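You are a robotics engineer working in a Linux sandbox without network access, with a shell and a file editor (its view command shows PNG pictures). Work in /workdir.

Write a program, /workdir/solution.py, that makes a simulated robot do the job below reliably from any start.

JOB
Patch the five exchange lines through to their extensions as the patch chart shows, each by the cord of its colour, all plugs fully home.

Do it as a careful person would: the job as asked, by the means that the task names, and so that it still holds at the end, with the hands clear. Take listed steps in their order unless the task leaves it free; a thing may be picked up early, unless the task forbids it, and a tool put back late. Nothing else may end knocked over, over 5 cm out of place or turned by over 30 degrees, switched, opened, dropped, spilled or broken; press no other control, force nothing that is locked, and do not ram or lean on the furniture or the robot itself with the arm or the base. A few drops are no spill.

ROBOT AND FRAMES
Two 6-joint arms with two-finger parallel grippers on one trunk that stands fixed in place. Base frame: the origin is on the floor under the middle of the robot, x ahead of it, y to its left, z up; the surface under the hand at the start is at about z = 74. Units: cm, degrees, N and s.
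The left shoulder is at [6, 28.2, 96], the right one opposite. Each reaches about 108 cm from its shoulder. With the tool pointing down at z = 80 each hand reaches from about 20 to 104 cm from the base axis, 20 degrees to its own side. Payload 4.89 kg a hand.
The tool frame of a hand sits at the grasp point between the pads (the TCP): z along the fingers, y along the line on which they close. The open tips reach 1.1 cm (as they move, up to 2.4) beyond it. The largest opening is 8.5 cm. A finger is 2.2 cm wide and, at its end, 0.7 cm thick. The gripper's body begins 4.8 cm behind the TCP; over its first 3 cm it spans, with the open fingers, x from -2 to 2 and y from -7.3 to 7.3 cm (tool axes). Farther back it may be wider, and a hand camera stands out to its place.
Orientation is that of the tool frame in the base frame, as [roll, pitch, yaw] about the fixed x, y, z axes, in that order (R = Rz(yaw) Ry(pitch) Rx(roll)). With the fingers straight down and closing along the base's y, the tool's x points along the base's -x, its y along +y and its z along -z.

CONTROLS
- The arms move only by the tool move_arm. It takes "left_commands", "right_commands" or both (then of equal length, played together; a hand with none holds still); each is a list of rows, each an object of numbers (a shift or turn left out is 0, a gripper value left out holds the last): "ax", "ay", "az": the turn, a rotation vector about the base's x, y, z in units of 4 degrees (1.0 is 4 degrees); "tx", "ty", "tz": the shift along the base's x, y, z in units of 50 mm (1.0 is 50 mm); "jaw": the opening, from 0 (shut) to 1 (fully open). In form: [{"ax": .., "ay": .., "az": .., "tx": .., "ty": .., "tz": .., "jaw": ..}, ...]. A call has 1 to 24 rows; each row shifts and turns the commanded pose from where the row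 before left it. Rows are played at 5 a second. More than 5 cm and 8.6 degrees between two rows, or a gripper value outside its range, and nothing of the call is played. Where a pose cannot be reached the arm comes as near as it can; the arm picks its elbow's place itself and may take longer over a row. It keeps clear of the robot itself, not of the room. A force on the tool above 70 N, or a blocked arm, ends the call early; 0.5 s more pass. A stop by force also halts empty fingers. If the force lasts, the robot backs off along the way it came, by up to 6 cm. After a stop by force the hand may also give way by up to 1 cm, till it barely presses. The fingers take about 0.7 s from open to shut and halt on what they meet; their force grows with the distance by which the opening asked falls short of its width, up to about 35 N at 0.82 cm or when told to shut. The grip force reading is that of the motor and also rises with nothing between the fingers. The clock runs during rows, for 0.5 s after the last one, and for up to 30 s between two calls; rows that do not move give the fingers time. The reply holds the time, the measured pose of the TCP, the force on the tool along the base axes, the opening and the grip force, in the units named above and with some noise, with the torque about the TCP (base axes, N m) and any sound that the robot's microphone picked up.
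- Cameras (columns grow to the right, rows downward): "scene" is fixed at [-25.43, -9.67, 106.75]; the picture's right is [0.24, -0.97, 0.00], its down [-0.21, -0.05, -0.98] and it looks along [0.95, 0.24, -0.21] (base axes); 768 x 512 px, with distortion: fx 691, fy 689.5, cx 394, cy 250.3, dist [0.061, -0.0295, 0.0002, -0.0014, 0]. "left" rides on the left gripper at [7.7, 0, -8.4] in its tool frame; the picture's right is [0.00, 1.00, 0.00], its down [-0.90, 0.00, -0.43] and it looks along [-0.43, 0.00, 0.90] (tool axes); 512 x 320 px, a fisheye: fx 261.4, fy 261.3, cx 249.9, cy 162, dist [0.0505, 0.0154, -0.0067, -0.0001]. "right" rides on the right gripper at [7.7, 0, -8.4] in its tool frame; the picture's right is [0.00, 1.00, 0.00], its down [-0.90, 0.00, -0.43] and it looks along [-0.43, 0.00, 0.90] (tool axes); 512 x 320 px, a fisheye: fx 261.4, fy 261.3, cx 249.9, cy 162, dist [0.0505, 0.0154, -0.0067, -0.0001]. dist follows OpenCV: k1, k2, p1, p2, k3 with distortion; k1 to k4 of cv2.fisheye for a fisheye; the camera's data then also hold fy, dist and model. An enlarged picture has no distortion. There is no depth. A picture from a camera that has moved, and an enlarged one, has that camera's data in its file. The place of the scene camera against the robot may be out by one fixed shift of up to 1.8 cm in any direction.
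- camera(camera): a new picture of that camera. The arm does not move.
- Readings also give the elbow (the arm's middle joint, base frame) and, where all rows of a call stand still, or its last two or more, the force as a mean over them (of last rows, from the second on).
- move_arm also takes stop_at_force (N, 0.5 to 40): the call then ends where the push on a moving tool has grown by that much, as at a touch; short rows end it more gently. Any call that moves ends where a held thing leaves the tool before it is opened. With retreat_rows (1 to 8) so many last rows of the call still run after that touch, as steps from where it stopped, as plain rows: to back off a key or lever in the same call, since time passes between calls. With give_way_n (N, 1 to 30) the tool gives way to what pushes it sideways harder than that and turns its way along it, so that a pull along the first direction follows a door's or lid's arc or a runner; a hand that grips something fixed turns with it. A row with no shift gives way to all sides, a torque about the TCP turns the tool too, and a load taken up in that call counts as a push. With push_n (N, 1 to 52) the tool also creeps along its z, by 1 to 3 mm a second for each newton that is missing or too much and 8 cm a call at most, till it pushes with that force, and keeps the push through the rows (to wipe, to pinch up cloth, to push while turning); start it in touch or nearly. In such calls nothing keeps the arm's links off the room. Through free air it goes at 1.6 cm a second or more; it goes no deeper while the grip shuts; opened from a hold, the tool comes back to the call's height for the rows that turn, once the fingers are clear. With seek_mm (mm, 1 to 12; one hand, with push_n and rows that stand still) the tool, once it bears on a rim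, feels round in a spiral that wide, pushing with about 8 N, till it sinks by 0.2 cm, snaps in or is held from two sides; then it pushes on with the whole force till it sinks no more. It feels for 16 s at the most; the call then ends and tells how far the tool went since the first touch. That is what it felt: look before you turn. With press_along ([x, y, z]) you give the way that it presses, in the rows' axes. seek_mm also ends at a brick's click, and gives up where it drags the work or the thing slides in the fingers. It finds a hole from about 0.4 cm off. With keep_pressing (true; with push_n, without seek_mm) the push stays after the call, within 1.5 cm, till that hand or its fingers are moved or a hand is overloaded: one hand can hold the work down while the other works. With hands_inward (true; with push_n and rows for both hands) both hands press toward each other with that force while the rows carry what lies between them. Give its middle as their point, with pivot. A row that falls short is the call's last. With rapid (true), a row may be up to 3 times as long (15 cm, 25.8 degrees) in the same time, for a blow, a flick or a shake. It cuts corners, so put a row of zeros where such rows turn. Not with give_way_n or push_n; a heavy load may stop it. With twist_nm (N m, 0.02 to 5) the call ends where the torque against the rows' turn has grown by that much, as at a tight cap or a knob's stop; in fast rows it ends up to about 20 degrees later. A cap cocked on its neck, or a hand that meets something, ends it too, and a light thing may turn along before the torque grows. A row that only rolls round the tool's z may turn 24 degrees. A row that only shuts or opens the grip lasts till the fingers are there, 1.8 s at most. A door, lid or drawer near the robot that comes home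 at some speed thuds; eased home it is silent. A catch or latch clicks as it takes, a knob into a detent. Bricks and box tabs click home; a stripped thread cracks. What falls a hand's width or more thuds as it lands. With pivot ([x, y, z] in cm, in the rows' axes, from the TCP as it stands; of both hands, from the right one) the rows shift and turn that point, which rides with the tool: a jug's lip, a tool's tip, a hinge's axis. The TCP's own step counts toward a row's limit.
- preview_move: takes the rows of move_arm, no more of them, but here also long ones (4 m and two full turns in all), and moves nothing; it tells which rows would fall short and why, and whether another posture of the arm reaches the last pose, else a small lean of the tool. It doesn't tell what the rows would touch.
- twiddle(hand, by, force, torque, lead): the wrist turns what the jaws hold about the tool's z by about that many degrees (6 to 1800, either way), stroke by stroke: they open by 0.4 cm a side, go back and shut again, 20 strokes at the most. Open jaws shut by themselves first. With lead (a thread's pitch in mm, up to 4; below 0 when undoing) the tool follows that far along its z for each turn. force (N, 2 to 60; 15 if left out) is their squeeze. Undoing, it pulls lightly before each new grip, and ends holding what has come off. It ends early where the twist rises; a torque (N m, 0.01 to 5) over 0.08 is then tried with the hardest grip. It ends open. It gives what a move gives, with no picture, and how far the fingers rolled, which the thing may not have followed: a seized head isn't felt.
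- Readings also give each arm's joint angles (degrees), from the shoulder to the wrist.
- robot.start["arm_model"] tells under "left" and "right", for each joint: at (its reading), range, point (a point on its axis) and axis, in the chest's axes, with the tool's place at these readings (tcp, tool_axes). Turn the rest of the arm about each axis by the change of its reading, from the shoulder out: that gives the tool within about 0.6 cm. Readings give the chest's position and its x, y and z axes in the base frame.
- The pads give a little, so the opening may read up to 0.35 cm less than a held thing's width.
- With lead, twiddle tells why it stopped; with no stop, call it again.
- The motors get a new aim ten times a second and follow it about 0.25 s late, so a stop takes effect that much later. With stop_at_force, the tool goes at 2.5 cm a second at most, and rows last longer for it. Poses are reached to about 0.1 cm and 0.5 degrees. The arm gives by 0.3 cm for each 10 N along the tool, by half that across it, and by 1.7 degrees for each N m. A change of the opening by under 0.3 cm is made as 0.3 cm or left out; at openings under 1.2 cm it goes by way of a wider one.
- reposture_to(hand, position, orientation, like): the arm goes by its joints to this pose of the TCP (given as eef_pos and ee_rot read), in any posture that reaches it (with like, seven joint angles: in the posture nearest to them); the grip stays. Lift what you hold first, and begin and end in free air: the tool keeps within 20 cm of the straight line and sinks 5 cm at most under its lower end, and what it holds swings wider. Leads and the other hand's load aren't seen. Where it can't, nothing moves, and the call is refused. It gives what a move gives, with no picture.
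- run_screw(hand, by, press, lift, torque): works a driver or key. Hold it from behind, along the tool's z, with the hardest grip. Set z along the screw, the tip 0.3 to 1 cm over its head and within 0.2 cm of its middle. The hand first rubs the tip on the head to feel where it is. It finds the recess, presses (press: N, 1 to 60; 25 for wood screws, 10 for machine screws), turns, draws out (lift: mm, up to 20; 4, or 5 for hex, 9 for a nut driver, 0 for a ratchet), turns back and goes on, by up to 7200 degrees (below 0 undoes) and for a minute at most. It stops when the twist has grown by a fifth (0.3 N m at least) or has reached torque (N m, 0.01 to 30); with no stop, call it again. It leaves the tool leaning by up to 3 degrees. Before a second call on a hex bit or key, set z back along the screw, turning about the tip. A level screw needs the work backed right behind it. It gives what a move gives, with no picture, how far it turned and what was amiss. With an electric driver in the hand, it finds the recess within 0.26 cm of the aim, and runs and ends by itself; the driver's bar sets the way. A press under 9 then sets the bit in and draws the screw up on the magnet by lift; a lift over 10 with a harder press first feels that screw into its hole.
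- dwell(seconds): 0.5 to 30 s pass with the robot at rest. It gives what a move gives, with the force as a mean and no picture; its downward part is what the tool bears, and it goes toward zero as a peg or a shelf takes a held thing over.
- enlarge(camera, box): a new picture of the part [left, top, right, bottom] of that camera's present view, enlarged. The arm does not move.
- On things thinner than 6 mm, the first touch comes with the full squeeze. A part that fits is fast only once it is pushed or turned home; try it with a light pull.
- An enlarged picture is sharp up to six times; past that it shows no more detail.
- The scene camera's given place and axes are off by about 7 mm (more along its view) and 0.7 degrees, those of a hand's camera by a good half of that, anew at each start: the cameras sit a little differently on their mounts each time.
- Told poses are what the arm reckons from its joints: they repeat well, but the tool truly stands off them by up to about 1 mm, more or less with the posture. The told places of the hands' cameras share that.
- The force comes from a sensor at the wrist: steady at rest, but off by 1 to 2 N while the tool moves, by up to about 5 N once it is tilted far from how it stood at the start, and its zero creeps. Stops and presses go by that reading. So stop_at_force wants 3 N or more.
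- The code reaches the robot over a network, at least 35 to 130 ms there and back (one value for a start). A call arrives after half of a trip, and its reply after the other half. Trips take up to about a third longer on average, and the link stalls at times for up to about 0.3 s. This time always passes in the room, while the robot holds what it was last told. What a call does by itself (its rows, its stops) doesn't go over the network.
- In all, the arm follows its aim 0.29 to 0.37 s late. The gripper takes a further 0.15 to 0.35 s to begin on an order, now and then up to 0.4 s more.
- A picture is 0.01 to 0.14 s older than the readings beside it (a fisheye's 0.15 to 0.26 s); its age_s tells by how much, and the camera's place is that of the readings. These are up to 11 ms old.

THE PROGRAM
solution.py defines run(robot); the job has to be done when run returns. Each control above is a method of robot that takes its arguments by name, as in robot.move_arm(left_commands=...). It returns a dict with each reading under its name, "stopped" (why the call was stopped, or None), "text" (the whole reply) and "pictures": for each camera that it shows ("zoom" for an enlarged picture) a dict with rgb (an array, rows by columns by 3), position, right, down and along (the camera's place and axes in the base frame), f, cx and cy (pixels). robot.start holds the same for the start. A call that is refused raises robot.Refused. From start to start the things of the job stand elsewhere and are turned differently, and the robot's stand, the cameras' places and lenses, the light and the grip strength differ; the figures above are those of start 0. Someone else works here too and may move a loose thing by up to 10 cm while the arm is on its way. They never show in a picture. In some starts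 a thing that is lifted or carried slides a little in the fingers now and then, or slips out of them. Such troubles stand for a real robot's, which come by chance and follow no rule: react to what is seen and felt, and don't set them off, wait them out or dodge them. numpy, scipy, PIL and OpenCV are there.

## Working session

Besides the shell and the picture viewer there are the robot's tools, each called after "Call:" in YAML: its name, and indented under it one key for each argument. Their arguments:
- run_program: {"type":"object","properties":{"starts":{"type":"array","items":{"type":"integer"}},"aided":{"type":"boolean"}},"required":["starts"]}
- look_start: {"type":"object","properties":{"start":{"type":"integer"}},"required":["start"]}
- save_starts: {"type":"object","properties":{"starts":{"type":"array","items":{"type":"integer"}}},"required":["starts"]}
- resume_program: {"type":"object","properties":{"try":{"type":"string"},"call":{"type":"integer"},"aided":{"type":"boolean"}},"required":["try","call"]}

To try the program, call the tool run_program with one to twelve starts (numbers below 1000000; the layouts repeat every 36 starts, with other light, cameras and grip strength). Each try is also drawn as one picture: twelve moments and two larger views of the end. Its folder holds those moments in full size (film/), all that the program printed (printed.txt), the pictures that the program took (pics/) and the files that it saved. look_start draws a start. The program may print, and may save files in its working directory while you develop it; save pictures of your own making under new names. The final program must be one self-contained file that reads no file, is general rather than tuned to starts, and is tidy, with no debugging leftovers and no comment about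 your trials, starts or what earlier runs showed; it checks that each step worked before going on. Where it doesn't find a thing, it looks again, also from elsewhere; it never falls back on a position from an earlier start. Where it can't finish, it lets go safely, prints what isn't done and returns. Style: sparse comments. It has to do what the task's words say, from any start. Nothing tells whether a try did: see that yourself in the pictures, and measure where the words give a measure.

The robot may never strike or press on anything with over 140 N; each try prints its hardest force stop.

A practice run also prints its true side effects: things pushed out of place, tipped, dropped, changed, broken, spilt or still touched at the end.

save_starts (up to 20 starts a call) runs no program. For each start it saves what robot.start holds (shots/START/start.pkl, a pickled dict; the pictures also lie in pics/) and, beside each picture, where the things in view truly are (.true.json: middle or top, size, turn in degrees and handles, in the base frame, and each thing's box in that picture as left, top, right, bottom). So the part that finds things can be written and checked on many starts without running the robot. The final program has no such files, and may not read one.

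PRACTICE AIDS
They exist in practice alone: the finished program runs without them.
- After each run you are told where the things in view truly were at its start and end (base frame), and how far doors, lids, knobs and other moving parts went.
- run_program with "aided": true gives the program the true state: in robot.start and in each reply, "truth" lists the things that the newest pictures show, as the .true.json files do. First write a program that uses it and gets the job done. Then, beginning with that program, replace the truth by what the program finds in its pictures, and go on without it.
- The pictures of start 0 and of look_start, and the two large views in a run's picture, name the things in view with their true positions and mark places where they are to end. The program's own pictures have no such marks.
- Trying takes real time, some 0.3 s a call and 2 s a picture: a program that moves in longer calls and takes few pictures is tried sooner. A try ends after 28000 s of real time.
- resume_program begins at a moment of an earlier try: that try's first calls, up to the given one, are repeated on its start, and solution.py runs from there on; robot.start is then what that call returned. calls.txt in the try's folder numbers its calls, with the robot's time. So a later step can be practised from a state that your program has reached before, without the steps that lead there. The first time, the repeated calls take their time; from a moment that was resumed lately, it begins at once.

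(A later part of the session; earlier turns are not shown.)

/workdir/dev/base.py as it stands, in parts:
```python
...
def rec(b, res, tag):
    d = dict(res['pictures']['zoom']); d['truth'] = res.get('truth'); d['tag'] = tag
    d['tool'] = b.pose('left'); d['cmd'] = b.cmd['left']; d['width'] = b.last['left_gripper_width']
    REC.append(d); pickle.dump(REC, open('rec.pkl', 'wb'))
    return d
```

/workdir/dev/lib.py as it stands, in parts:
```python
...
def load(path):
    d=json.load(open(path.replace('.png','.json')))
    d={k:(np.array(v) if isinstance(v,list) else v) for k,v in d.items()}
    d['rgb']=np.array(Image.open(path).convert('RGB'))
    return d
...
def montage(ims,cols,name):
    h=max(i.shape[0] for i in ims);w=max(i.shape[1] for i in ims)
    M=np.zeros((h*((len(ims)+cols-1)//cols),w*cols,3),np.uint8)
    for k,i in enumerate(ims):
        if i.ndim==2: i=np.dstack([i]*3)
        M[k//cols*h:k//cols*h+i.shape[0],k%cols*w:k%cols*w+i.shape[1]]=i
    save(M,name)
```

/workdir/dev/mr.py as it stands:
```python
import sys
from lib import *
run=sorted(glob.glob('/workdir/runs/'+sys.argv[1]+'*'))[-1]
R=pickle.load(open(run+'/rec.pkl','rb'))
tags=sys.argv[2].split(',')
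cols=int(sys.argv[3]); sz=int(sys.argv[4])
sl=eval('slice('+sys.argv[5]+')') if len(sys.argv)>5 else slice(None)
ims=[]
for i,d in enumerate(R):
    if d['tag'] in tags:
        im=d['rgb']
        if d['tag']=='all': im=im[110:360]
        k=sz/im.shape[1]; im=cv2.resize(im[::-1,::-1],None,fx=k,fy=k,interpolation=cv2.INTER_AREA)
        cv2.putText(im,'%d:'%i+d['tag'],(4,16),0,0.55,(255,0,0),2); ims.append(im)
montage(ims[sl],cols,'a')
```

View /workdir/view/a.png

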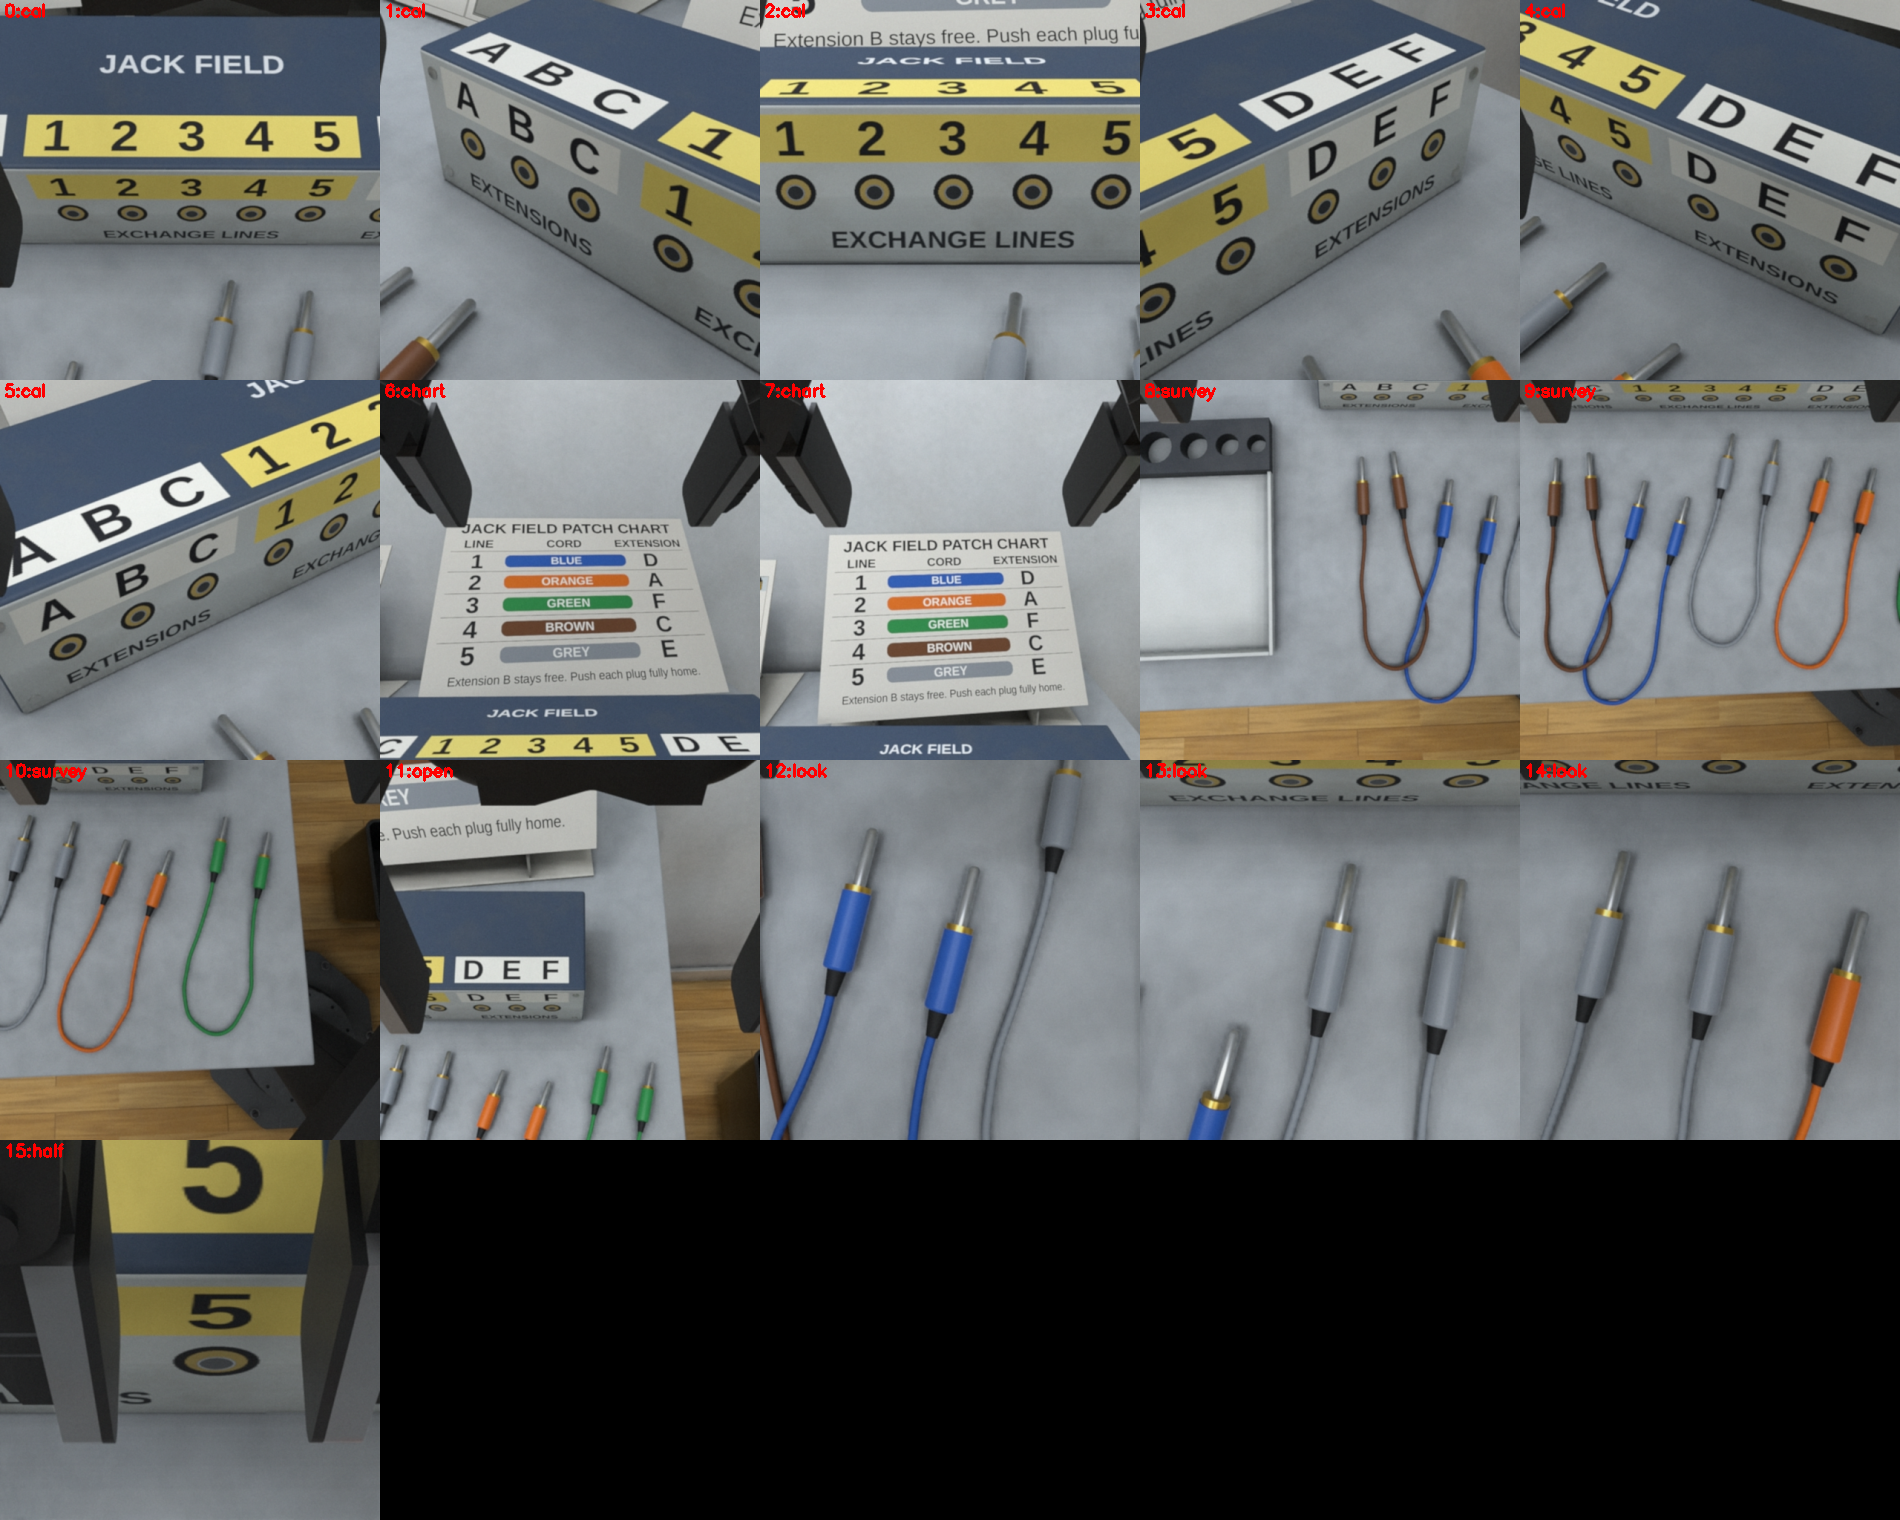

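```bash
cd /workdir/dev && python mr.py 005_start12 all 3 640 && cp ../view/a.png ../view/b.png && python mr.py 005_start0 near,over,shut,held,pre,touch,in 7 270 0,28
```

```text
(no output)
```

View /workdir/view/b.png

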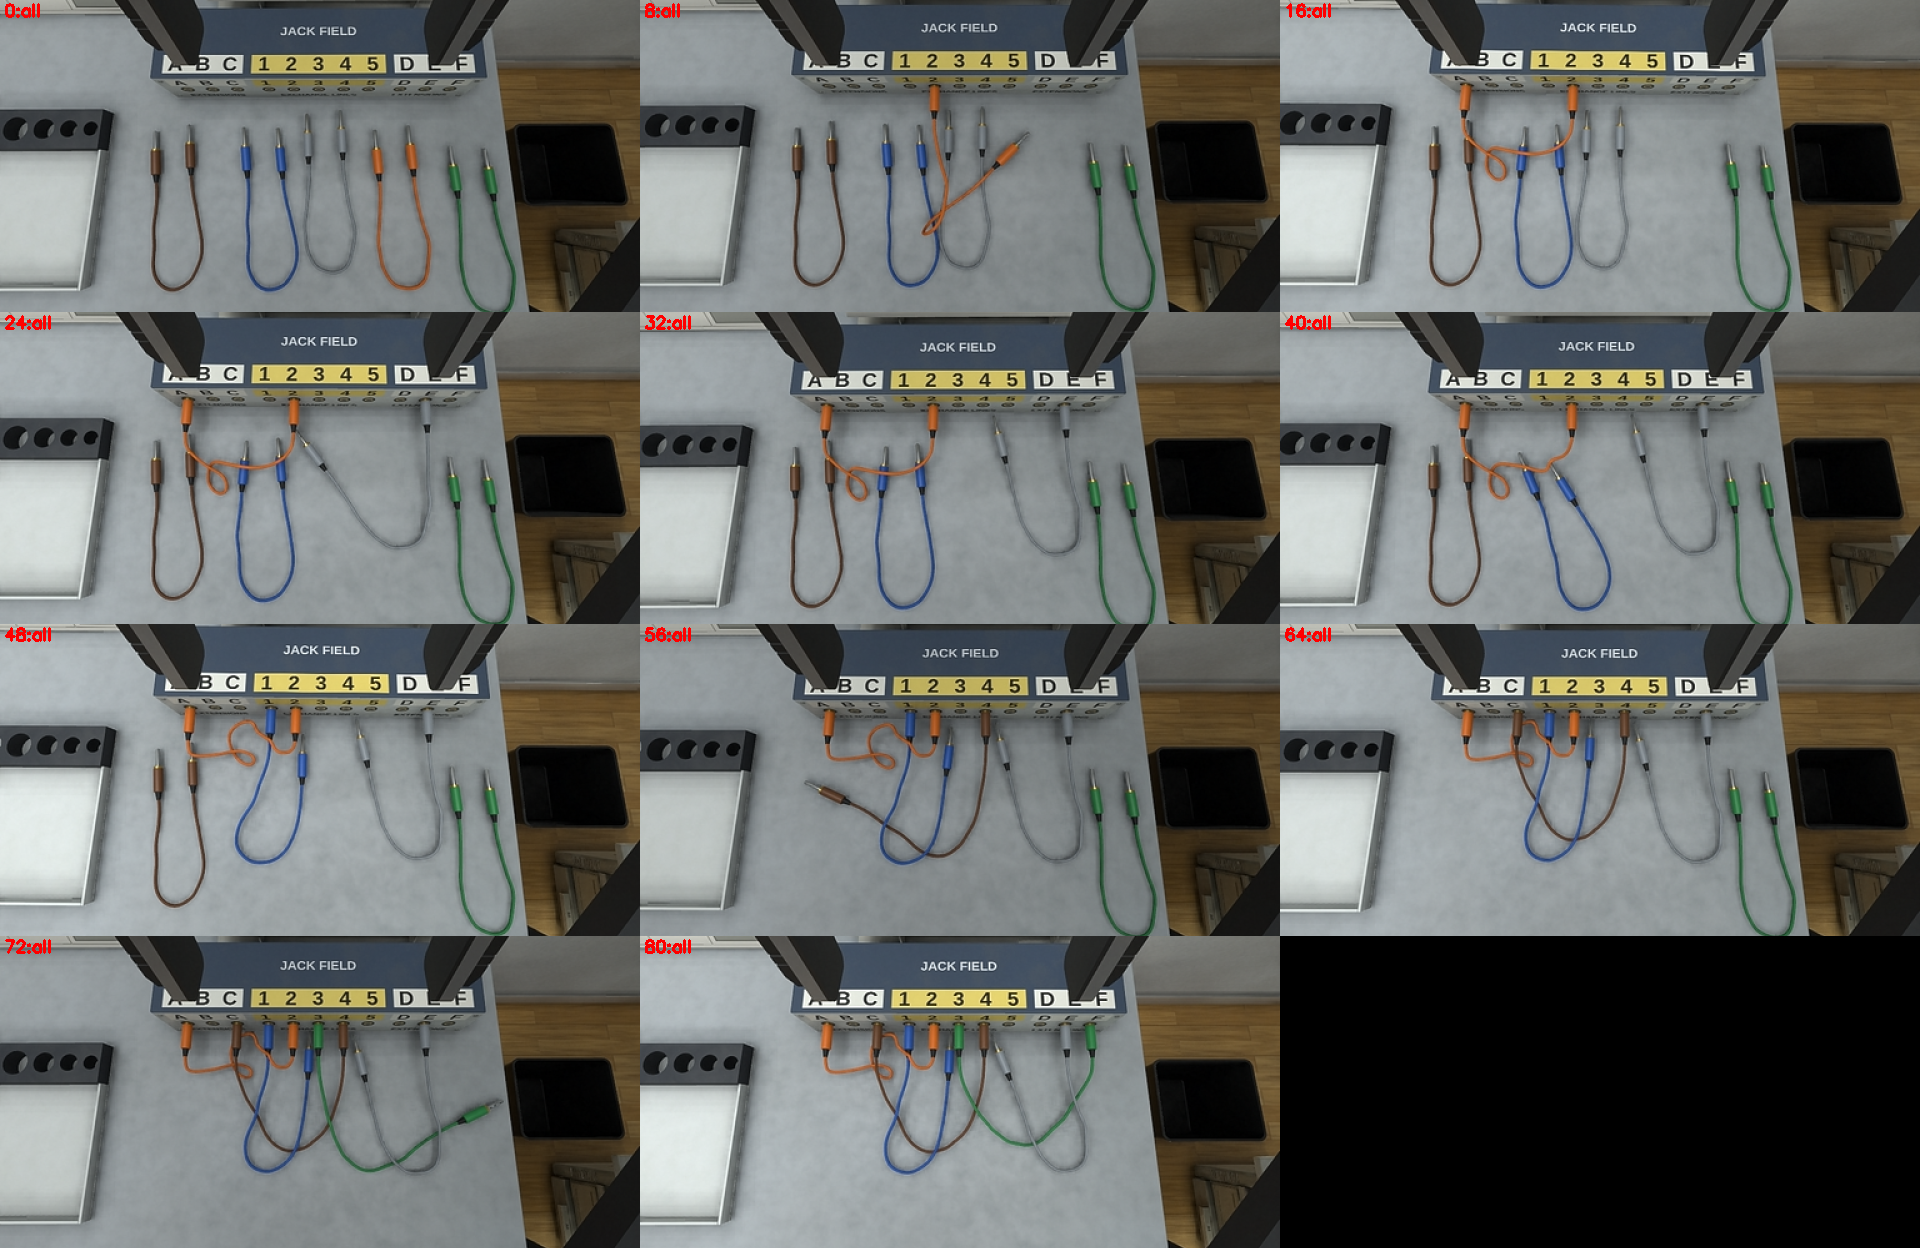

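View /workdir/view/a.png

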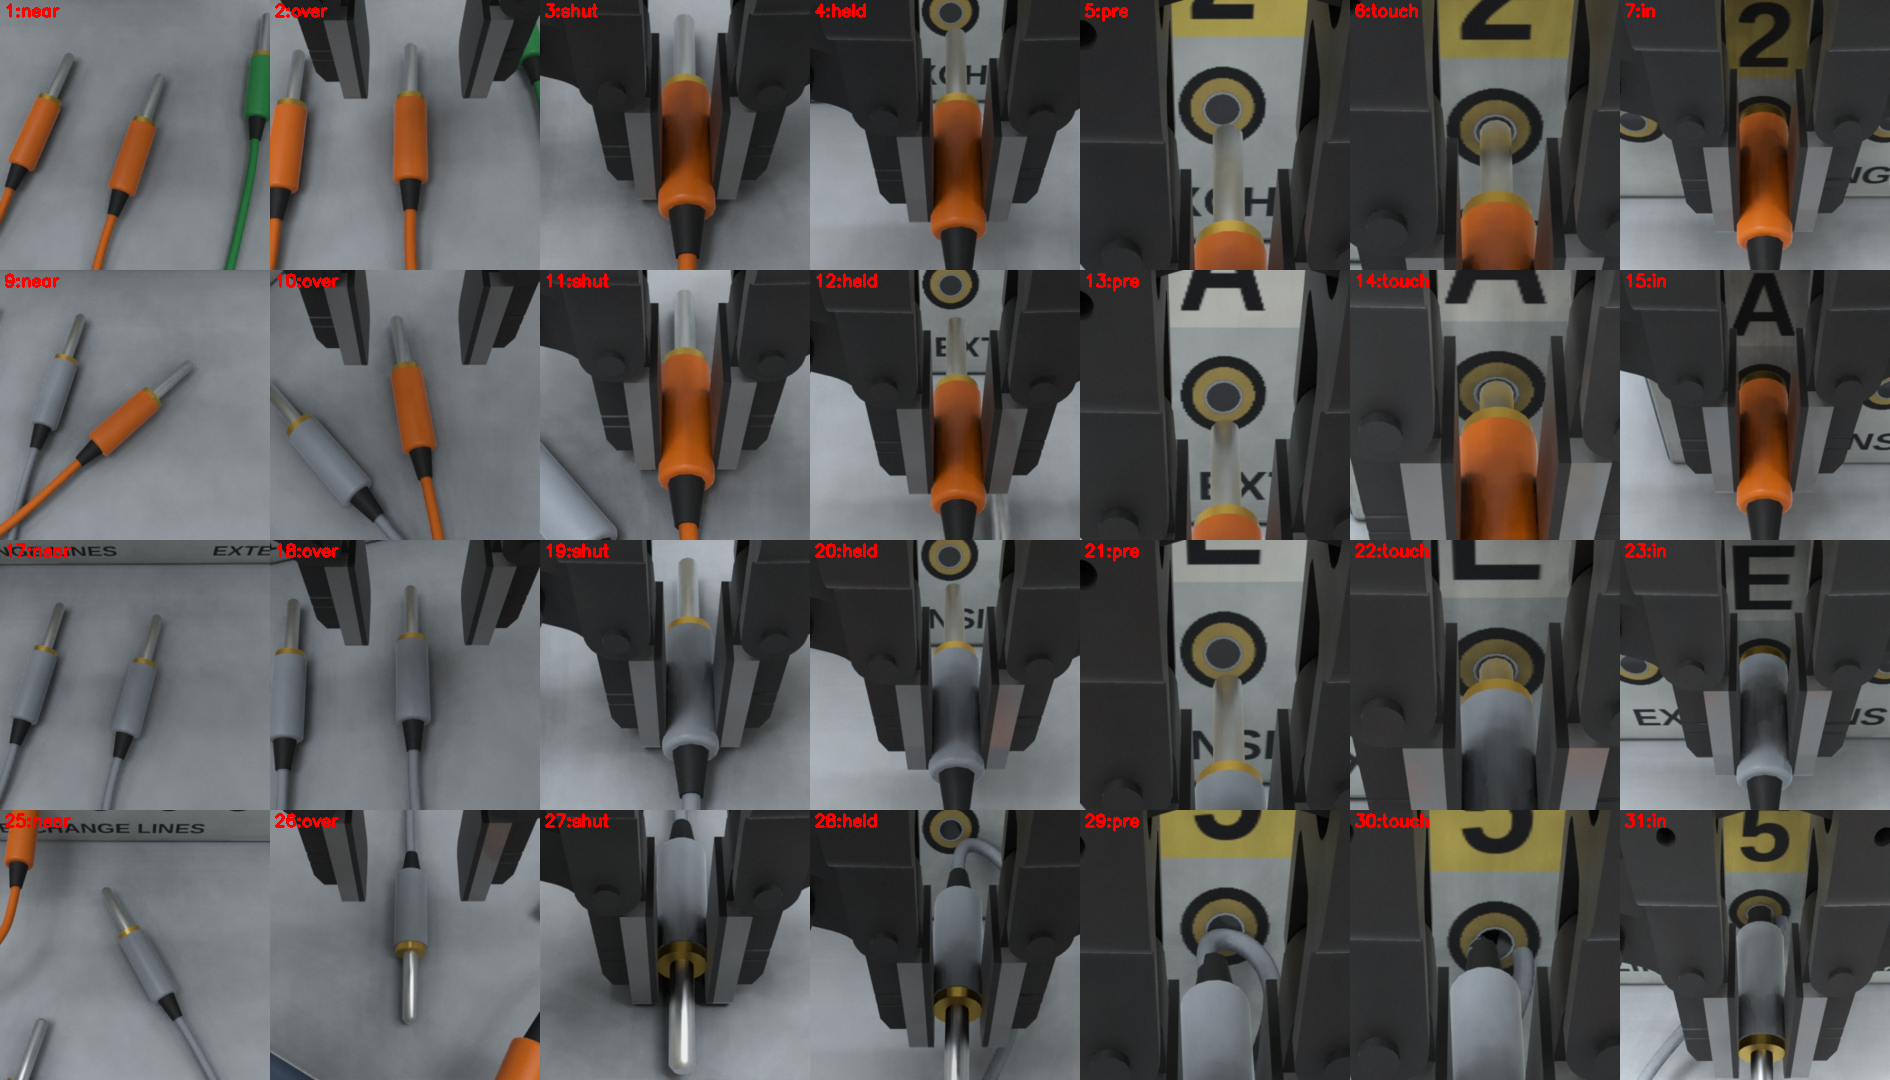

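```bash
cd /workdir && df -h . | tail -1 && head -c 1500 runs/006_start0/calls.txt && mkdir -p src && cat > src/a_geometry.py <<'EOF'
"""Patches the exchange lines of a jack field through to their extensions, as its chart shows.

Lengths are in cm and angles in degrees. In the field's frame u runs to the right along its face,
v out of the face and w up from the table. Along a plug, a runs from its middle to its tip.
"""
import warnings
from dataclasses import dataclass

import cv2
import numpy as np
from scipy import ndimage
from scipy.optimize import least_squares, linear_sum_assignment, minimize
from scipy.spatial.transform import Rotation

UP = np.array([0.0, 0.0, 1.0])
TABLE_Z = 74.0
CAMERA_MOUNT = np.array([7.7, 0.0, -8.4])
CAMERA_AXES = np.array([[0.0, 1.0, 0.0], [-0.902, 0.0, -0.431], [-0.431, 0.0, 0.902]]).T
FULL_OPENING = 8.5

JACKS = {'A': -20.0, 'B': -16.2, 'C': -12.4, '1': -7.6, '2': -3.8, '3': 0.0,
         '4': 3.8, '5': 7.6, 'D': 12.4, 'E': 16.2, 'F': 20.0}
JACK_HEIGHT = 4.2
FIELD_HALF, FIELD_DEPTH, FIELD_TOP = 23.5, 11.0, 8.8

BOOT_END, BOOT, COLLAR, SHOULDER, TIP = -4.1, -2.85, 0.85, 1.12, 4.1
BARREL_RADIUS, BOOT_RADIUS = 0.7, 0.475

# Colours relative to the bare table.
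TONES = {'brown': (0.71, 0.48, 0.34), 'blue': (0.34, 0.58, 1.05), 'grey': (0.88, 0.91, 0.93),
         'orange': (1.28, 0.65, 0.26), 'green': (0.32, 0.78, 0.43)}
BRASS = (1.25, 1.0, 0.43)


class Trouble(Exception):
    """A step did not work out."""


def heading(yaw):
    return np.array([np.cos(np.radians(yaw)), np.sin(np.radians(yaw)), 0.0])


def wrap(angle):
    return (angle + 180) % 360 - 180


def ramp(x, low, high):
    return np.clip((x - low) / (high - low), 0, 1)


def grid(left, right, near, far, step):
    return np.meshgrid(np.arange(left, right + step / 2, step), np.arange(near, far + step / 2, step))


def tool_axes(yaw, lean):
    """Fingers down and leaning towards the heading, with the camera on the far side from it."""
    ahead, angle = heading(yaw), np.radians(lean)
    z = ahead * np.sin(angle) - UP * np.cos(angle)
    x = -ahead * np.cos(angle) - UP * np.sin(angle)
    return np.column_stack([x, np.cross(z, x), z])


class Field:
    """The pose of the jack field; yaw is the heading in which plugs go in."""

    def __init__(self, x, y, z, yaw):
        self.origin, self.yaw = np.array([x, y, z], float), float(yaw)
        self.axes = np.column_stack([heading(yaw - 90), heading(yaw + 180), UP])

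    def world(self, *uvw):
        return self.origin + np.stack(np.broadcast_arrays(*uvw), -1) @ self.axes.T

    def local(self, point):
        return (point - self.origin) @ self.axes

    def moved(self, du, dv, turn):
        return Field(*self.world(du, dv, 0), self.yaw + turn)


class View:
    """A picture of the hand camera, with the camera's pose corrected for how it sits on its mount."""

    def __init__(self, picture, mount):
        self.picture = picture
        self.rgb = np.asarray(picture['rgb'], np.float32)
        self.centre = np.array([picture['cx'], picture['cy']])
        self.set_mount(mount)

    def set_mount(self, mount):
        told = np.column_stack([self.picture[key] for key in ('right', 'down', 'along')])
        self.position = self.picture['position'] + told @ mount[:3]
        self.axes = told @ Rotation.from_rotvec(mount[3:], degrees=True).as_matrix()

    def project(self, points):
        q = (points - self.position) @ self.axes
        if self.picture.get('model') != 'fisheye':
            return self.centre + self.picture['f'] * q[..., :2] / np.maximum(q[..., 2:], 0.1)
        radius = np.linalg.norm(q[..., :2], axis=-1, keepdims=True) + 1e-9
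        angle = np.minimum(np.arctan2(radius, q[..., 2:]), 1.4)
        bent = angle * np.polyval([*self.picture['dist'][::-1], 1], angle ** 2)
        return self.centre + self.picture['f'] * q[..., :2] * bent / radius

    def sample(self, points):
        """Colours at a two-dimensional array of points; NaN outside the picture."""
        pixels = self.project(points).astype(np.float32)
        return cv2.remap(self.rgb, pixels, None, cv2.INTER_LINEAR, borderValue=(np.nan,) * 4)


def sample_all(views, points):
    with warnings.catch_warnings():
        warnings.simplefilter('ignore', RuntimeWarning)
        return np.nanmean([view.sample(points) for view in views], axis=0)


def correlation(a, b):
    """Over the pixels that both pictures show; 0 if they share few."""
    shared = np.isfinite(a + b).reshape(*a.shape[:2], -1).all(-1)
    if shared.mean() < 0.3:
        return 0.0
    a, b = a[shared] - a[shared].mean(0), b[shared] - b[shared].mean(0)
    return float((a * b).sum() / np.sqrt((a * a).sum() * (b * b).sum() + 1e-9))


def peak(score):
    """Column and row of the highest score, to a fraction of a pixel, and that score (0 at the rim)."""
    row, col = np.unravel_index(np.argmax(score), score.shape)
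    if not (0 < row < score.shape[0] - 1 and 0 < col < score.shape[1] - 1):
        return np.array([col, row], float), 0.0
    lines = score[row, col - 1:col + 2], score[row - 1:row + 2, col]
    shift = [0.5 * (a - c) / min(a - 2 * b + c, -1e-9) for a, b, c in lines]
    return np.array([col, row]) + shift, float(score[row, col])


def descend(cost, steps):
    """The nearby minimum of a cost around zero."""
    simplex = np.vstack([np.zeros(len(steps)), np.diag(steps)])
    options = {'initial_simplex': simplex, 'xatol': 0.01, 'fatol': 1e-4, 'maxfev': 200}
    result = minimize(cost, simplex[0], method='Nelder-Mead', options=options)
    return result.x, result.fun
EOF
cat > src/b_field.py <<'EOF'


def top_pattern(u, v):
    """The field's top from afar: blue, with a yellow strip between two white ones."""
    pattern = np.full((*u.shape, 3), (60, 82, 115), np.float32)
    strip = (v > -3.56) & (v < -0.75)
    pattern[strip & (abs(u) < 9.43)] = (215, 200, 85)
    pattern[strip & (abs(u) > 10.6) & (abs(u) < 21.85)] = (205, 205, 205)
    return pattern


def opponent(rgb):
    light = rgb.mean(-1)
    return np.dstack([light, 2 * (rgb[..., :2].mean(-1) - rgb[..., 2])]).astype(np.float32)


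def align_top(views, field, u, v, pattern):
    """Shifts and turns the field till its top, as seen, matches the pattern."""
    def cost(change):
        return -correlation(opponent(sample_all(views, field.moved(*change).world(u, v, FIELD_TOP))), pattern)

    change, least = descend(cost, [0.3, 0.3, 1.0])
    return field.moved(*change), -least


def search_field(views, around, z):
    """The best match of the field's top at any heading within 45 cm of a point, and its quality."""
    step = 0.4
    u, v = grid(-23.2, 23.2, -10.4, 0, step)
    pattern = opponent(top_pattern(u, v))
    wide_u, wide_v = grid(-68, 68, -50, 50, step)
    best, found = -1, None
    for yaw in range(0, 360, 4):
        frame = Field(around[0], around[1], z, yaw)
        seen = opponent(np.nan_to_num(sample_all(views, frame.world(wide_u, wide_v, FIELD_TOP)), nan=100))
        (col, row), quality = peak(cv2.matchTemplate(seen, pattern, cv2.TM_CCOEFF_NORMED))
        if quality > best:
            best = quality
            found = frame.moved(wide_u[0, 0] - u[0, 0] + col * step, wide_v[0, 0] - v[0, 0] + row * step, 0)
    return align_top(views, found, u, v, pattern)


def find_jack(view, field, u, reach):
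    """Where a jack's ring appears on the field's face, within reach of its place, and how surely."""
    step, half = 0.025, 44
    size = half + int(reach / step)
    du, dw = grid(-size, size, -size, size, 1)
    patch = np.nan_to_num(view.sample(field.world(u + du * step, 0, JACK_HEIGHT + dw * step)))
    radius = np.hypot(*grid(-half, half, -half, half, 1)) * step
    ring = cv2.GaussianBlur(np.float32(1 - 0.85 * (radius < 0.95) + 0.65 * (radius < 0.68)), (0, 0), 1.5)
    mask = np.float32((radius > 0.5) & (radius < 1.1))
    score = cv2.matchTemplate(patch[..., 0], ring, cv2.TM_CCOEFF_NORMED, mask=mask)
    place, quality = peak(np.nan_to_num(score, posinf=0, neginf=0))
    du, dw = (place + half - size) * step
    return field.world(u + du, 0, JACK_HEIGHT + dw), quality


def calibrate(views, field):
    """Fits the field's pose and the camera's seat on its mount to the jacks seen from several sides."""
    def errors(x):
        for view in views:
            view.set_mount(x[4:])
        pose = Field(*x[:4])
        return np.concatenate([view.project(pose.world(u, 0, JACK_HEIGHT)) - pixel for view, u, pixel in seen])

    x = np.r_[field.origin, field.yaw, np.zeros(6)]
    for reach in (1.8, 0.4):
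        seen = []
        for view in views:
            for u in JACKS.values():
                pixel = view.project(field.world(u, 0, JACK_HEIGHT))
                if pixel.min() > 30 and pixel.max() < 482:
                    place, quality = find_jack(view, field, u, reach)
                    if quality > 0.8:
                        seen.append((view, u, view.project(place)))
        if len(seen) < 14:
            raise Trouble('too few jacks were seen')
        x = least_squares(lambda x: np.r_[errors(x), x[4:]], x, loss='soft_l1').x
        field, scatter = Field(*x[:4]), np.percentile(abs(errors(x)), 90)
    if scatter > 1.5 or len({id(view) for view, _, _ in seen}) < len(views) - 1:
        raise Trouble('the views of the jacks do not agree')
    return field, x[4:]


def glyph(light):
    """The biggest dark mark in a picture, cut out and brought to one size."""
    ink = ramp(light, np.percentile(light, 70), np.percentile(light, 2) - 1e-3)
    count, labels, stats, _ = cv2.connectedComponentsWithStats(np.uint8(ink > 0.5))
    if count < 2:
        return np.zeros((28, 24), np.float32)
    x, y, width, height, _ = stats[1 + np.argmax(stats[1:, 4])]
    mark = cv2.resize(np.float32(ink[y:y + height, x:x + width]), (24, 28), interpolation=cv2.INTER_AREA)
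    return cv2.GaussianBlur(mark, (0, 0), 1)


def jack_labels(views, field):
    u, v = grid(-1.4, 1.4, -3.4, -0.9, 0.04)
    return {name: glyph(np.nan_to_num(sample_all(views, field.world(place + u, v, FIELD_TOP))[..., 0], nan=200))
            for name, place in JACKS.items()}


def find_bars(rgb):
    """The two ends of each of the chart's five colour bars, from the top down (the picture is upright)."""
    darkest = cv2.GaussianBlur(rgb.min(-1), (0, 0), 1)
    paper = cv2.morphologyEx(darkest, cv2.MORPH_CLOSE, np.ones((45, 1), np.uint8))
    solid = np.uint8(ndimage.binary_fill_holes(darkest < 0.87 * paper))
    solid = cv2.morphologyEx(solid, cv2.MORPH_OPEN, np.ones((7, 15), np.uint8))
    bars = []
    for outline in cv2.findContours(solid, cv2.RETR_EXTERNAL, cv2.CHAIN_APPROX_NONE)[0]:
        centre, (length, width), angle = cv2.minAreaRect(outline)
        if width > length:
            length, width, angle = width, length, angle - 90
        if 5 * width < length < 16 * width and abs(angle) < 30 and cv2.contourArea(outline) > 0.75 * length * width:
            bars.append(centre + np.outer([-0.5, 0.5], heading(angle)[:2]) * length)
    bars.sort(key=lambda bar: bar[:, 1].mean())
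    for bar in bars:
        length = bar[1, 0] - bar[0, 0]
        column = [other for other in bars if abs(other - bar)[:, 0].max() < 0.2 * length]
        if len(column) == 5:
            return np.float32(column)
    raise Trouble('the patch chart was not found')


def read_chart(rgb, labels):
    """{colour: (line, extension)}, read by comparing the chart's characters with the field's own."""
    rgb = np.ascontiguousarray(rgb[::-1, ::-1])
    corners = np.float32([[(x, 40 + 50 * row) for x in (100, 400)] for row in range(5)])
    warp, _ = cv2.findHomography(find_bars(rgb).reshape(-1, 2), corners.reshape(-1, 2))
    if warp is None:
        raise Trouble('the patch chart was not found')
    chart = cv2.warpPerspective(rgb, warp, (520, 280), flags=cv2.INTER_CUBIC)
    rows = [chart[18 + 50 * row:63 + 50 * row] for row in range(5)]

    def name_column(left, names):
        marks = [glyph(row[:, left:left + 70].mean(-1)) for row in rows]
        fit = np.array([[correlation(mark, labels[name]) for name in names] for mark in marks])
        best = fit.argmax(1)
        log('chart', names, np.sort(fit, 1)[:, -2:].round(2).tolist())  #DEV
        if fit.max(1).min() < 0.7 or len(set(best)) < 5:
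            raise Trouble('the patch chart could not be read')
        return [names[index] for index in best]

    paper = np.median(chart[20:260, 410:500].reshape(-1, 3), 0)
    tints = np.log([np.median(row[16:29, 115:165].reshape(-1, 3), 0) / paper + 0.05 for row in rows])
    gaps = tints[:, None] - np.log(np.array(list(TONES.values())) + 0.05)
    colours = [list(TONES)[index] for index in linear_sum_assignment(gaps.var(-1))[1]]
    return dict(zip(colours, zip(name_column(5, '12345'), name_column(420, 'ABCDEF'))))
EOF
cat > dev/S.py <<'EOF'
# imports the parts of the program for offline tests
import glob
def log(*a): print(*a)
def keep(*a, **k): pass
for _f in sorted(glob.glob('/workdir/src/*.py')):
    exec(compile(open(_f).read(), _f, 'exec'))
np.set_printoptions(precision=2,suppress=True,linewidth=170)
EOF
cat > dev/t7.py <<'EOF'
from S import *
import pickle,lib,time
for s in [0,5,17,22,26,31,33]:
    R=pickle.load(open(f'/workdir/runs/006_start{s}/rec.pkl','rb'))
    x=pickle.load(open(f'cal{s}.pkl','rb'));F0=Field(*x[:4])
    f=[f for f in sorted(glob.glob(f'/workdir/runs/006_start{s}/pics/*_left.png'))][1]
    v=View(lib.load(f),np.zeros(6));t=time.time()
    F,q=search_field([v],[60,0],74)
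    print(s,'search',q,F0.local(F.origin),wrap(F.yaw-F0.yaw),time.time()-t)
    V=[View(d,np.zeros(6)) for d in R if d['tag']=='cal']
    t=time.time();F,m=calibrate(V,F);print('  cal',F0.local(F.origin),wrap(F.yaw-F0.yaw),m-x[4:10],time.time()-t)
    L=jack_labels(V,F)
    for d in R:
        if d['tag']=='chart':
            try: print('  ',read_chart(d['rgb'].astype(np.float32),L))
            except Trouble as e: print('  ',e)
EOF
cd dev && python t7.py
```

```text
/dev/vda        252G  2.0G   80G   3% /
1 1.3 s move_arm
2 4.0 s move_arm
3 6.3 s move_arm
4 6.3 s camera
5 8.6 s move_arm
6 8.7 s enlarge
7 11.4 s move_arm
8 11.4 s enlarge
9 13.9 s move_arm
10 14.0 s enlarge
11 16.5 s move_arm
12 16.5 s enlarge
13 19.8 s move_arm
14 19.9 s enlarge
15 23.0 s move_arm
16 23.1 s enlarge
17 25.9 s move_arm
18 26.0 s enlarge
19 27.9 s move_arm
20 28.0 s enlarge
21 31.1 s move_arm
22 31.1 s enlarge
23 33.6 s move_arm
24 33.7 s enlarge
25 36.2 s move_arm
26 36.3 s enlarge
27 36.3 s enlarge
28 39.4 s move_arm
29 39.5 s enlarge
30 41.4 s move_arm
31 41.5 s enlarge
32 43.2 s move_arm
33 43.2 s enlarge
34 45.8 s move_arm
35 45.8 s enlarge
0 search 0.7925173044204712 [0.39 0.83 0.05] 0.2809526221373062 1.669703483581543
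  cal [-0.  0. -0.] 0.00021687463242869853 [-0.    0.   -0.    0.01  0.01  0.  ] 0.49858784675598145
chart 12345 [[0.29, 1.0], [0.58, 0.98], [0.51, 0.96], [0.1, 0.98], [0.42, 0.99]]
chart ABCDEF [[0.67, 0.99], [0.01, 0.74], [0.66, 1.0], [0.54, 0.99], [0.7, 0.99]]
   {'blue': ('1', 'D'), 'orange': ('2', 'A'), 'green': ('3', 'F'), 'brown': ('4', 'C'), 'grey': ('5', 'E')}
chart 12345 [[0.28, 0.99], [0.59, 0.98], [0.56, 0.98], [0.1, 0.99], [0.42, 0.98]]
chart ABCDEF [[0.68, 0.99], [0.02, 0.71], [0.67, 0.99], [0.52, 0.99], [0.67, 0.99]]
   {'blue': ('1', 'D'), 'orange': ('2', 'A'), 'green': ('3', 'F'), 'brown': ('4', 'C'), 'grey': ('5', 'E')}
5 search 0.8055467009544373 [0.37 0.82 0.07] 0.5045827822340243 1.6752238273620605
  cal [-0.    0.    0.01] -0.002007652240990865 [ 0.    0.01  0.01  0.   -0.01 -0.  ] 0.43495631217956543
chart 12345 [[0.31, 0.99], [0.56, 0.99], [0.52, 0.99], [0.08, 0.99], [0.44, 0.99]]
chart ABCDEF [[0.68, 0.99], [-0.17, 0.97], [0.68, 0.94], [0.55, 0.99], [0.62, 0.99]]
   {'blue': ('1', 'D'), 'orange': ('2', 'A'), 'green': ('3', 'F'), 'brown': ('4', 'C'), 'grey': ('5', 'E')}
chart 12345 [[0.29, 0.98], [0.6, 0.98], [0.54, 0.99], [0.05, 1.0], [0.48, 0.99]]
chart ABCDEF [[0.67, 0.99], [-0.06, 0.96], [0.59, 0.95], [0.58, 0.99], [0.62, 0.98]]
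   {'blue': ('1', 'D'), 'orange': ('2', 'A'), 'green': ('3', 'F'), 'brown': ('4', 'C'), 'grey': ('5', 'E')}
17 search 0.8279688954353333 [ 0.3  -0.06  0.09] 0.3217262193388706 1.5256733894348145
  cal [ 0. -0. -0.] 0.0002229406195510819 [ 0.    0.   -0.    0.01 -0.01 -0.  ] 0.44786500930786133
chart 12345 [[-0.03, 0.05], [0.0, 0.35], [0.26, 0.41], [0.03, 0.11], [0.05, 0.12]]
   the patch chart could not be read
chart 12345 [[0.35, 1.0], [0.54, 0.99], [0.09, 0.5], [-0.1, 0.05], [0.08, 0.11]]
   the patch chart could not be read
22 search 0.8155463933944702 [ 0.05 -0.43  0.04] 0.42880690887272976 1.428365707397461
  cal [0.   0.   0.02] 0.002306773411874019 [ 0.   -0.    0.01 -0.03 -0.01 -0.  ] 0.445056676864624
chart 12345 [[0.33, 1.0], [0.51, 0.95], [0.6, 0.97], [0.08, 0.99], [0.5, 0.99]]
chart ABCDEF [[0.66, 1.0], [-0.1, 0.98], [0.64, 0.94], [0.55, 0.99], [0.66, 0.98]]
   {'blue': ('1', 'D'), 'orange': ('2', 'A'), 'green': ('3', 'F'), 'brown': ('4', 'C'), 'grey': ('5', 'E')}
chart 12345 [[0.33, 1.0], [0.59, 1.0], [0.56, 0.99], [0.03, 0.97], [0.49, 0.99]]
chart ABCDEF [[0.66, 0.98], [-0.08, 0.99], [0.61, 0.95], [0.58, 0.99], [0.65, 0.99]]
   {'blue': ('1', 'D'), 'orange': ('2', 'A'), 'green': ('3', 'F'), 'brown': ('4', 'C'), 'grey': ('5', 'E')}
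26 search 0.8074395060539246 [-0.26  0.53  0.08] -0.23127618183525556 1.4908359050750732
  cal [-0.    0.    0.01] -0.001116876222567953 [-0.    0.01  0.01 -0.    0.    0.  ] 0.4534327983856201
chart 12345 [[0.04, 0.21], [0.0, 0.0], [0.0, 0.0], [0.0, 0.0], [0.0, 0.0]]
   the patch chart could not be read
chart 12345 [[0.29, 0.34], [0.29, 0.33], [0.05, 0.3], [0.04, 0.28], [0.14, 0.17]]
   the patch chart could not be read
31 search 0.7566039562225342 [-0.74  0.32  0.1 ] -0.2419593569229619 1.4803059101104736
  cal [-0.    0.    0.02] 0.00041454155757492117 [-0.01  0.    0.01 -0.01  0.02  0.  ] 0.46489882469177246
chart 12345 [[0.32, 1.0], [0.55, 0.99], [0.51, 0.98], [0.06, 0.98], [0.5, 0.99]]
chart ABCDEF [[0.67, 0.99], [-0.09, 0.99], [0.66, 0.93], [0.56, 0.99], [0.66, 0.99]]
   {'blue': ('1', 'D'), 'orange': ('2', 'A'), 'green': ('3', 'F'), 'brown': ('4', 'C'), 'grey': ('5', 'E')}
chart 12345 [[0.35, 0.98], [0.54, 0.98], [0.59, 0.96], [0.09, 0.97], [0.5, 0.99]]
chart ABCDEF [[0.7, 0.98], [-0.1, 0.99], [0.66, 0.94], [0.53, 0.99], [0.63, 0.98]]
   {'blue': ('1', 'D'), 'orange': ('2', 'A'), 'green': ('3', 'F'), 'brown': ('4', 'C'), 'grey': ('5', 'E')}
33 search 0.764138400554657 [-0.2   0.9   0.04] -0.4158243253451701 1.6390361785888672
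  cal [0.   0.   0.01] 0.0008080636374643291 [ 0.    0.    0.   -0.01 -0.01  0.  ] 0.4700777530670166
chart 12345 [[0.38, 1.0], [0.57, 0.99], [0.55, 0.97], [0.04, 0.98], [0.49, 0.98]]
chart ABCDEF [[0.67, 0.99], [-0.15, 1.0], [0.63, 0.96], [0.58, 0.99], [0.66, 0.99]]
   {'blue': ('1', 'D'), 'orange': ('2', 'A'), 'green': ('3', 'F'), 'brown': ('4', 'C'), 'grey': ('5', 'E')}
chart 12345 [[0.38, 0.98], [0.6, 0.99], [0.52, 0.98], [0.05, 0.99], [0.5, 0.98]]
chart ABCDEF [[0.66, 1.0], [-0.12, 0.99], [0.66, 0.96], [0.6, 1.0], [0.63, 0.99]]
   {'blue': ('1', 'D'), 'orange': ('2', 'A'), 'green': ('3', 'F'), 'brown': ('4', 'C'), 'grey': ('5', 'E')}
```

```bash
cd /workdir/dev && cat > t8.py <<'EOF'
from S import *
import pickle,lib
ims=[]
for s in [17,26,31]:
    R=pickle.load(open(f'/workdir/runs/006_start{s}/rec.pkl','rb'))
    for d in R:
        if d['tag']=='chart':
            im=np.ascontiguousarray(d['rgb'][::-1,::-1])
            for b in find_bars(im.astype(np.float32)):
                for p in b: cv2.circle(im,tuple(map(int,p)),3,(255,0,0),-1)
            ims.append(im)
lib.montage(ims[:5],5,'a')
EOF
python t8.py
```

```text
(no output)
```

View /workdir/view/a.png

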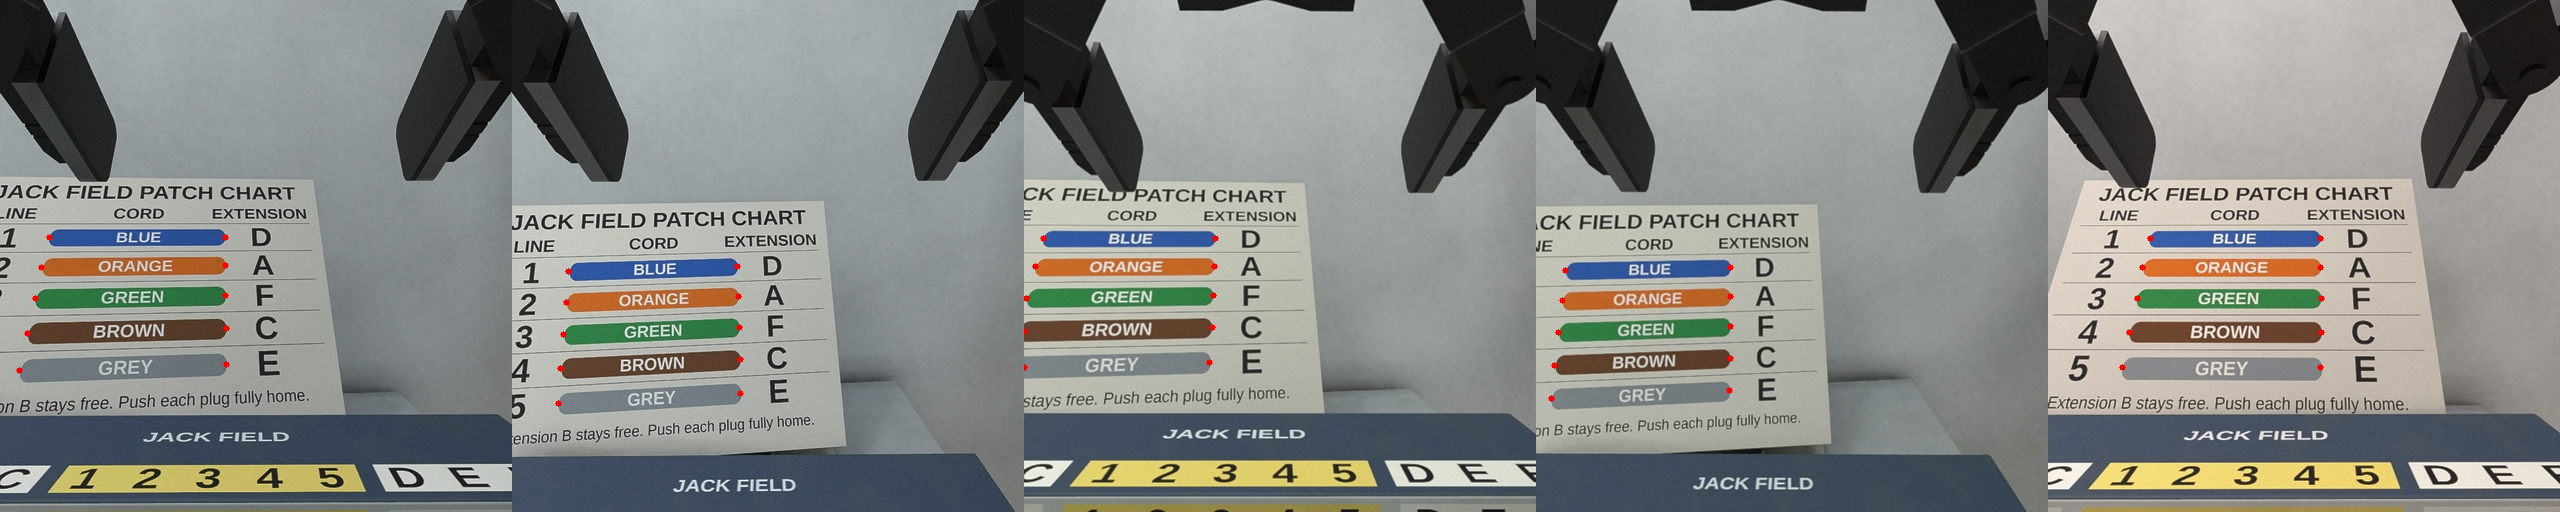

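```bash
cd /workdir && python - <<'EOF'
import re
p='src/a_geometry.py';s=open(p).read()
s=s.replace('''def sample_all(views, points):
    with warnings.catch_warnings():
        warnings.simplefilter('ignore', RuntimeWarning)
        return np.nanmean([view.sample(points) for view in views], axis=0)
''','''def sample_all(views, points):
    """The brightest of what the views show, so that a dark finger in one of them hides nothing."""
    return np.fmax.reduce([view.sample(points) for view in views])
''').replace("import warnings\n","")
open(p,'w').write(s)
EOF
cd dev && cat > t9.py <<'EOF'
from S import *
import pickle,lib
# colour statistics on plugs in the 'look' and 'survey' pictures
for s in [0,5,17,22,26,31,33]:
    R=pickle.load(open(f'/workdir/runs/006_start{s}/rec.pkl','rb'))
    x=pickle.load(open(f'cal{s}.pkl','rb'));F=Field(*x[:4])
    out={}
    for d in R:
        if d['tag'] not in('survey',): continue
        v=View(d,x[4:10]);U,V=grid(-20,20,3,30,.2)
        tab=np.nanmedian(v.sample(F.world(U,V,0)).reshape(-1,3),0)
        for t in d['truth']:
            if t['name']!='jack plug': continue
            c=np.array(t['centre']);e=heading(t['yaw']+90)
            if e@heading(F.yaw)<0:e=-e
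            n=np.cross(UP,e)
            def at(a0,a1,b,h):
                A,B=grid(a0,a1,-b,b,.05)
                return (v.sample(c+A[...,None]*e+B[...,None]*n+h*UP)/tab).reshape(-1,3)
            bar=at(-2.5,.5,.45,.6)
            if np.isnan(bar).any() or np.isnan(at(-4,4,.1,0)).any():continue
            m=np.median(bar,0);k=min(TONES,key=lambda k:np.linalg.norm(m-TONES[k]))
            out.setdefault(k,[]).append(m)
            out.setdefault('boot',[]).append(np.median(at(-3.8,-3.1,.2,.35),0))
            out.setdefault('brass',[]).append(np.median(at(.95,1.05,.45,.6),0))
    print(s,tab.round(),' '.join(f'{k}{np.median(m,0)}' for k,m in sorted(out.items())))
EOF
python t9.py
```

```text
0 [135. 139. 144.] blue[0.4  0.62 1.08] boot[0.29 0.29 0.29] brass[0.94 0.78 0.49] brown[0.73 0.51 0.38] green[0.35 0.84 0.47] grey[0.9  0.91 0.94] orange[1.33 0.68 0.31]
5 [134. 138. 138.] blue[0.36 0.59 1.06] boot[0.29 0.29 0.28] brass[0.89 0.75 0.48] brown[0.72 0.49 0.35] green[0.37 0.86 0.48] grey[0.89 0.91 0.93] orange[1.35 0.68 0.29]
17 [131. 136. 139.] blue[0.35 0.59 1.07] boot[0.29 0.28 0.28] brass[0.88 0.72 0.42] brown[0.74 0.5  0.36] green[0.35 0.85 0.48] grey[0.9  0.92 0.94] orange[1.33 0.67 0.29]
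22 [104. 109. 113.] blue[0.34 0.58 1.07] boot[0.27 0.27 0.27] brass[0.89 0.72 0.4 ] brown[0.71 0.47 0.34] green[0.36 0.87 0.48] grey[0.88 0.9  0.93] orange[1.35 0.67 0.29]
26 [139. 144. 142.] blue[0.37 0.59 1.06] boot[0.29 0.28 0.28] brass[0.88 0.72 0.46] brown[0.71 0.47 0.34] green[0.35 0.83 0.47] grey[0.88 0.9  0.92] orange[1.31 0.67 0.29]
31 [144. 141. 139.] blue[0.38 0.61 1.09] boot[0.29 0.29 0.28] brass[0.87 0.73 0.47] brown[0.75 0.5  0.36] green[0.35 0.84 0.46] grey[0.91 0.93 0.95] orange[1.31 0.68 0.28]
33 [166. 163. 158.] blue[0.38 0.6  1.08] boot[0.3  0.29 0.29] brass[0.89 0.73 0.41] brown[0.73 0.48 0.35] green[0.35 0.82 0.46] grey[0.88 0.9  0.92] orange[1.32 0.67 0.28]
```

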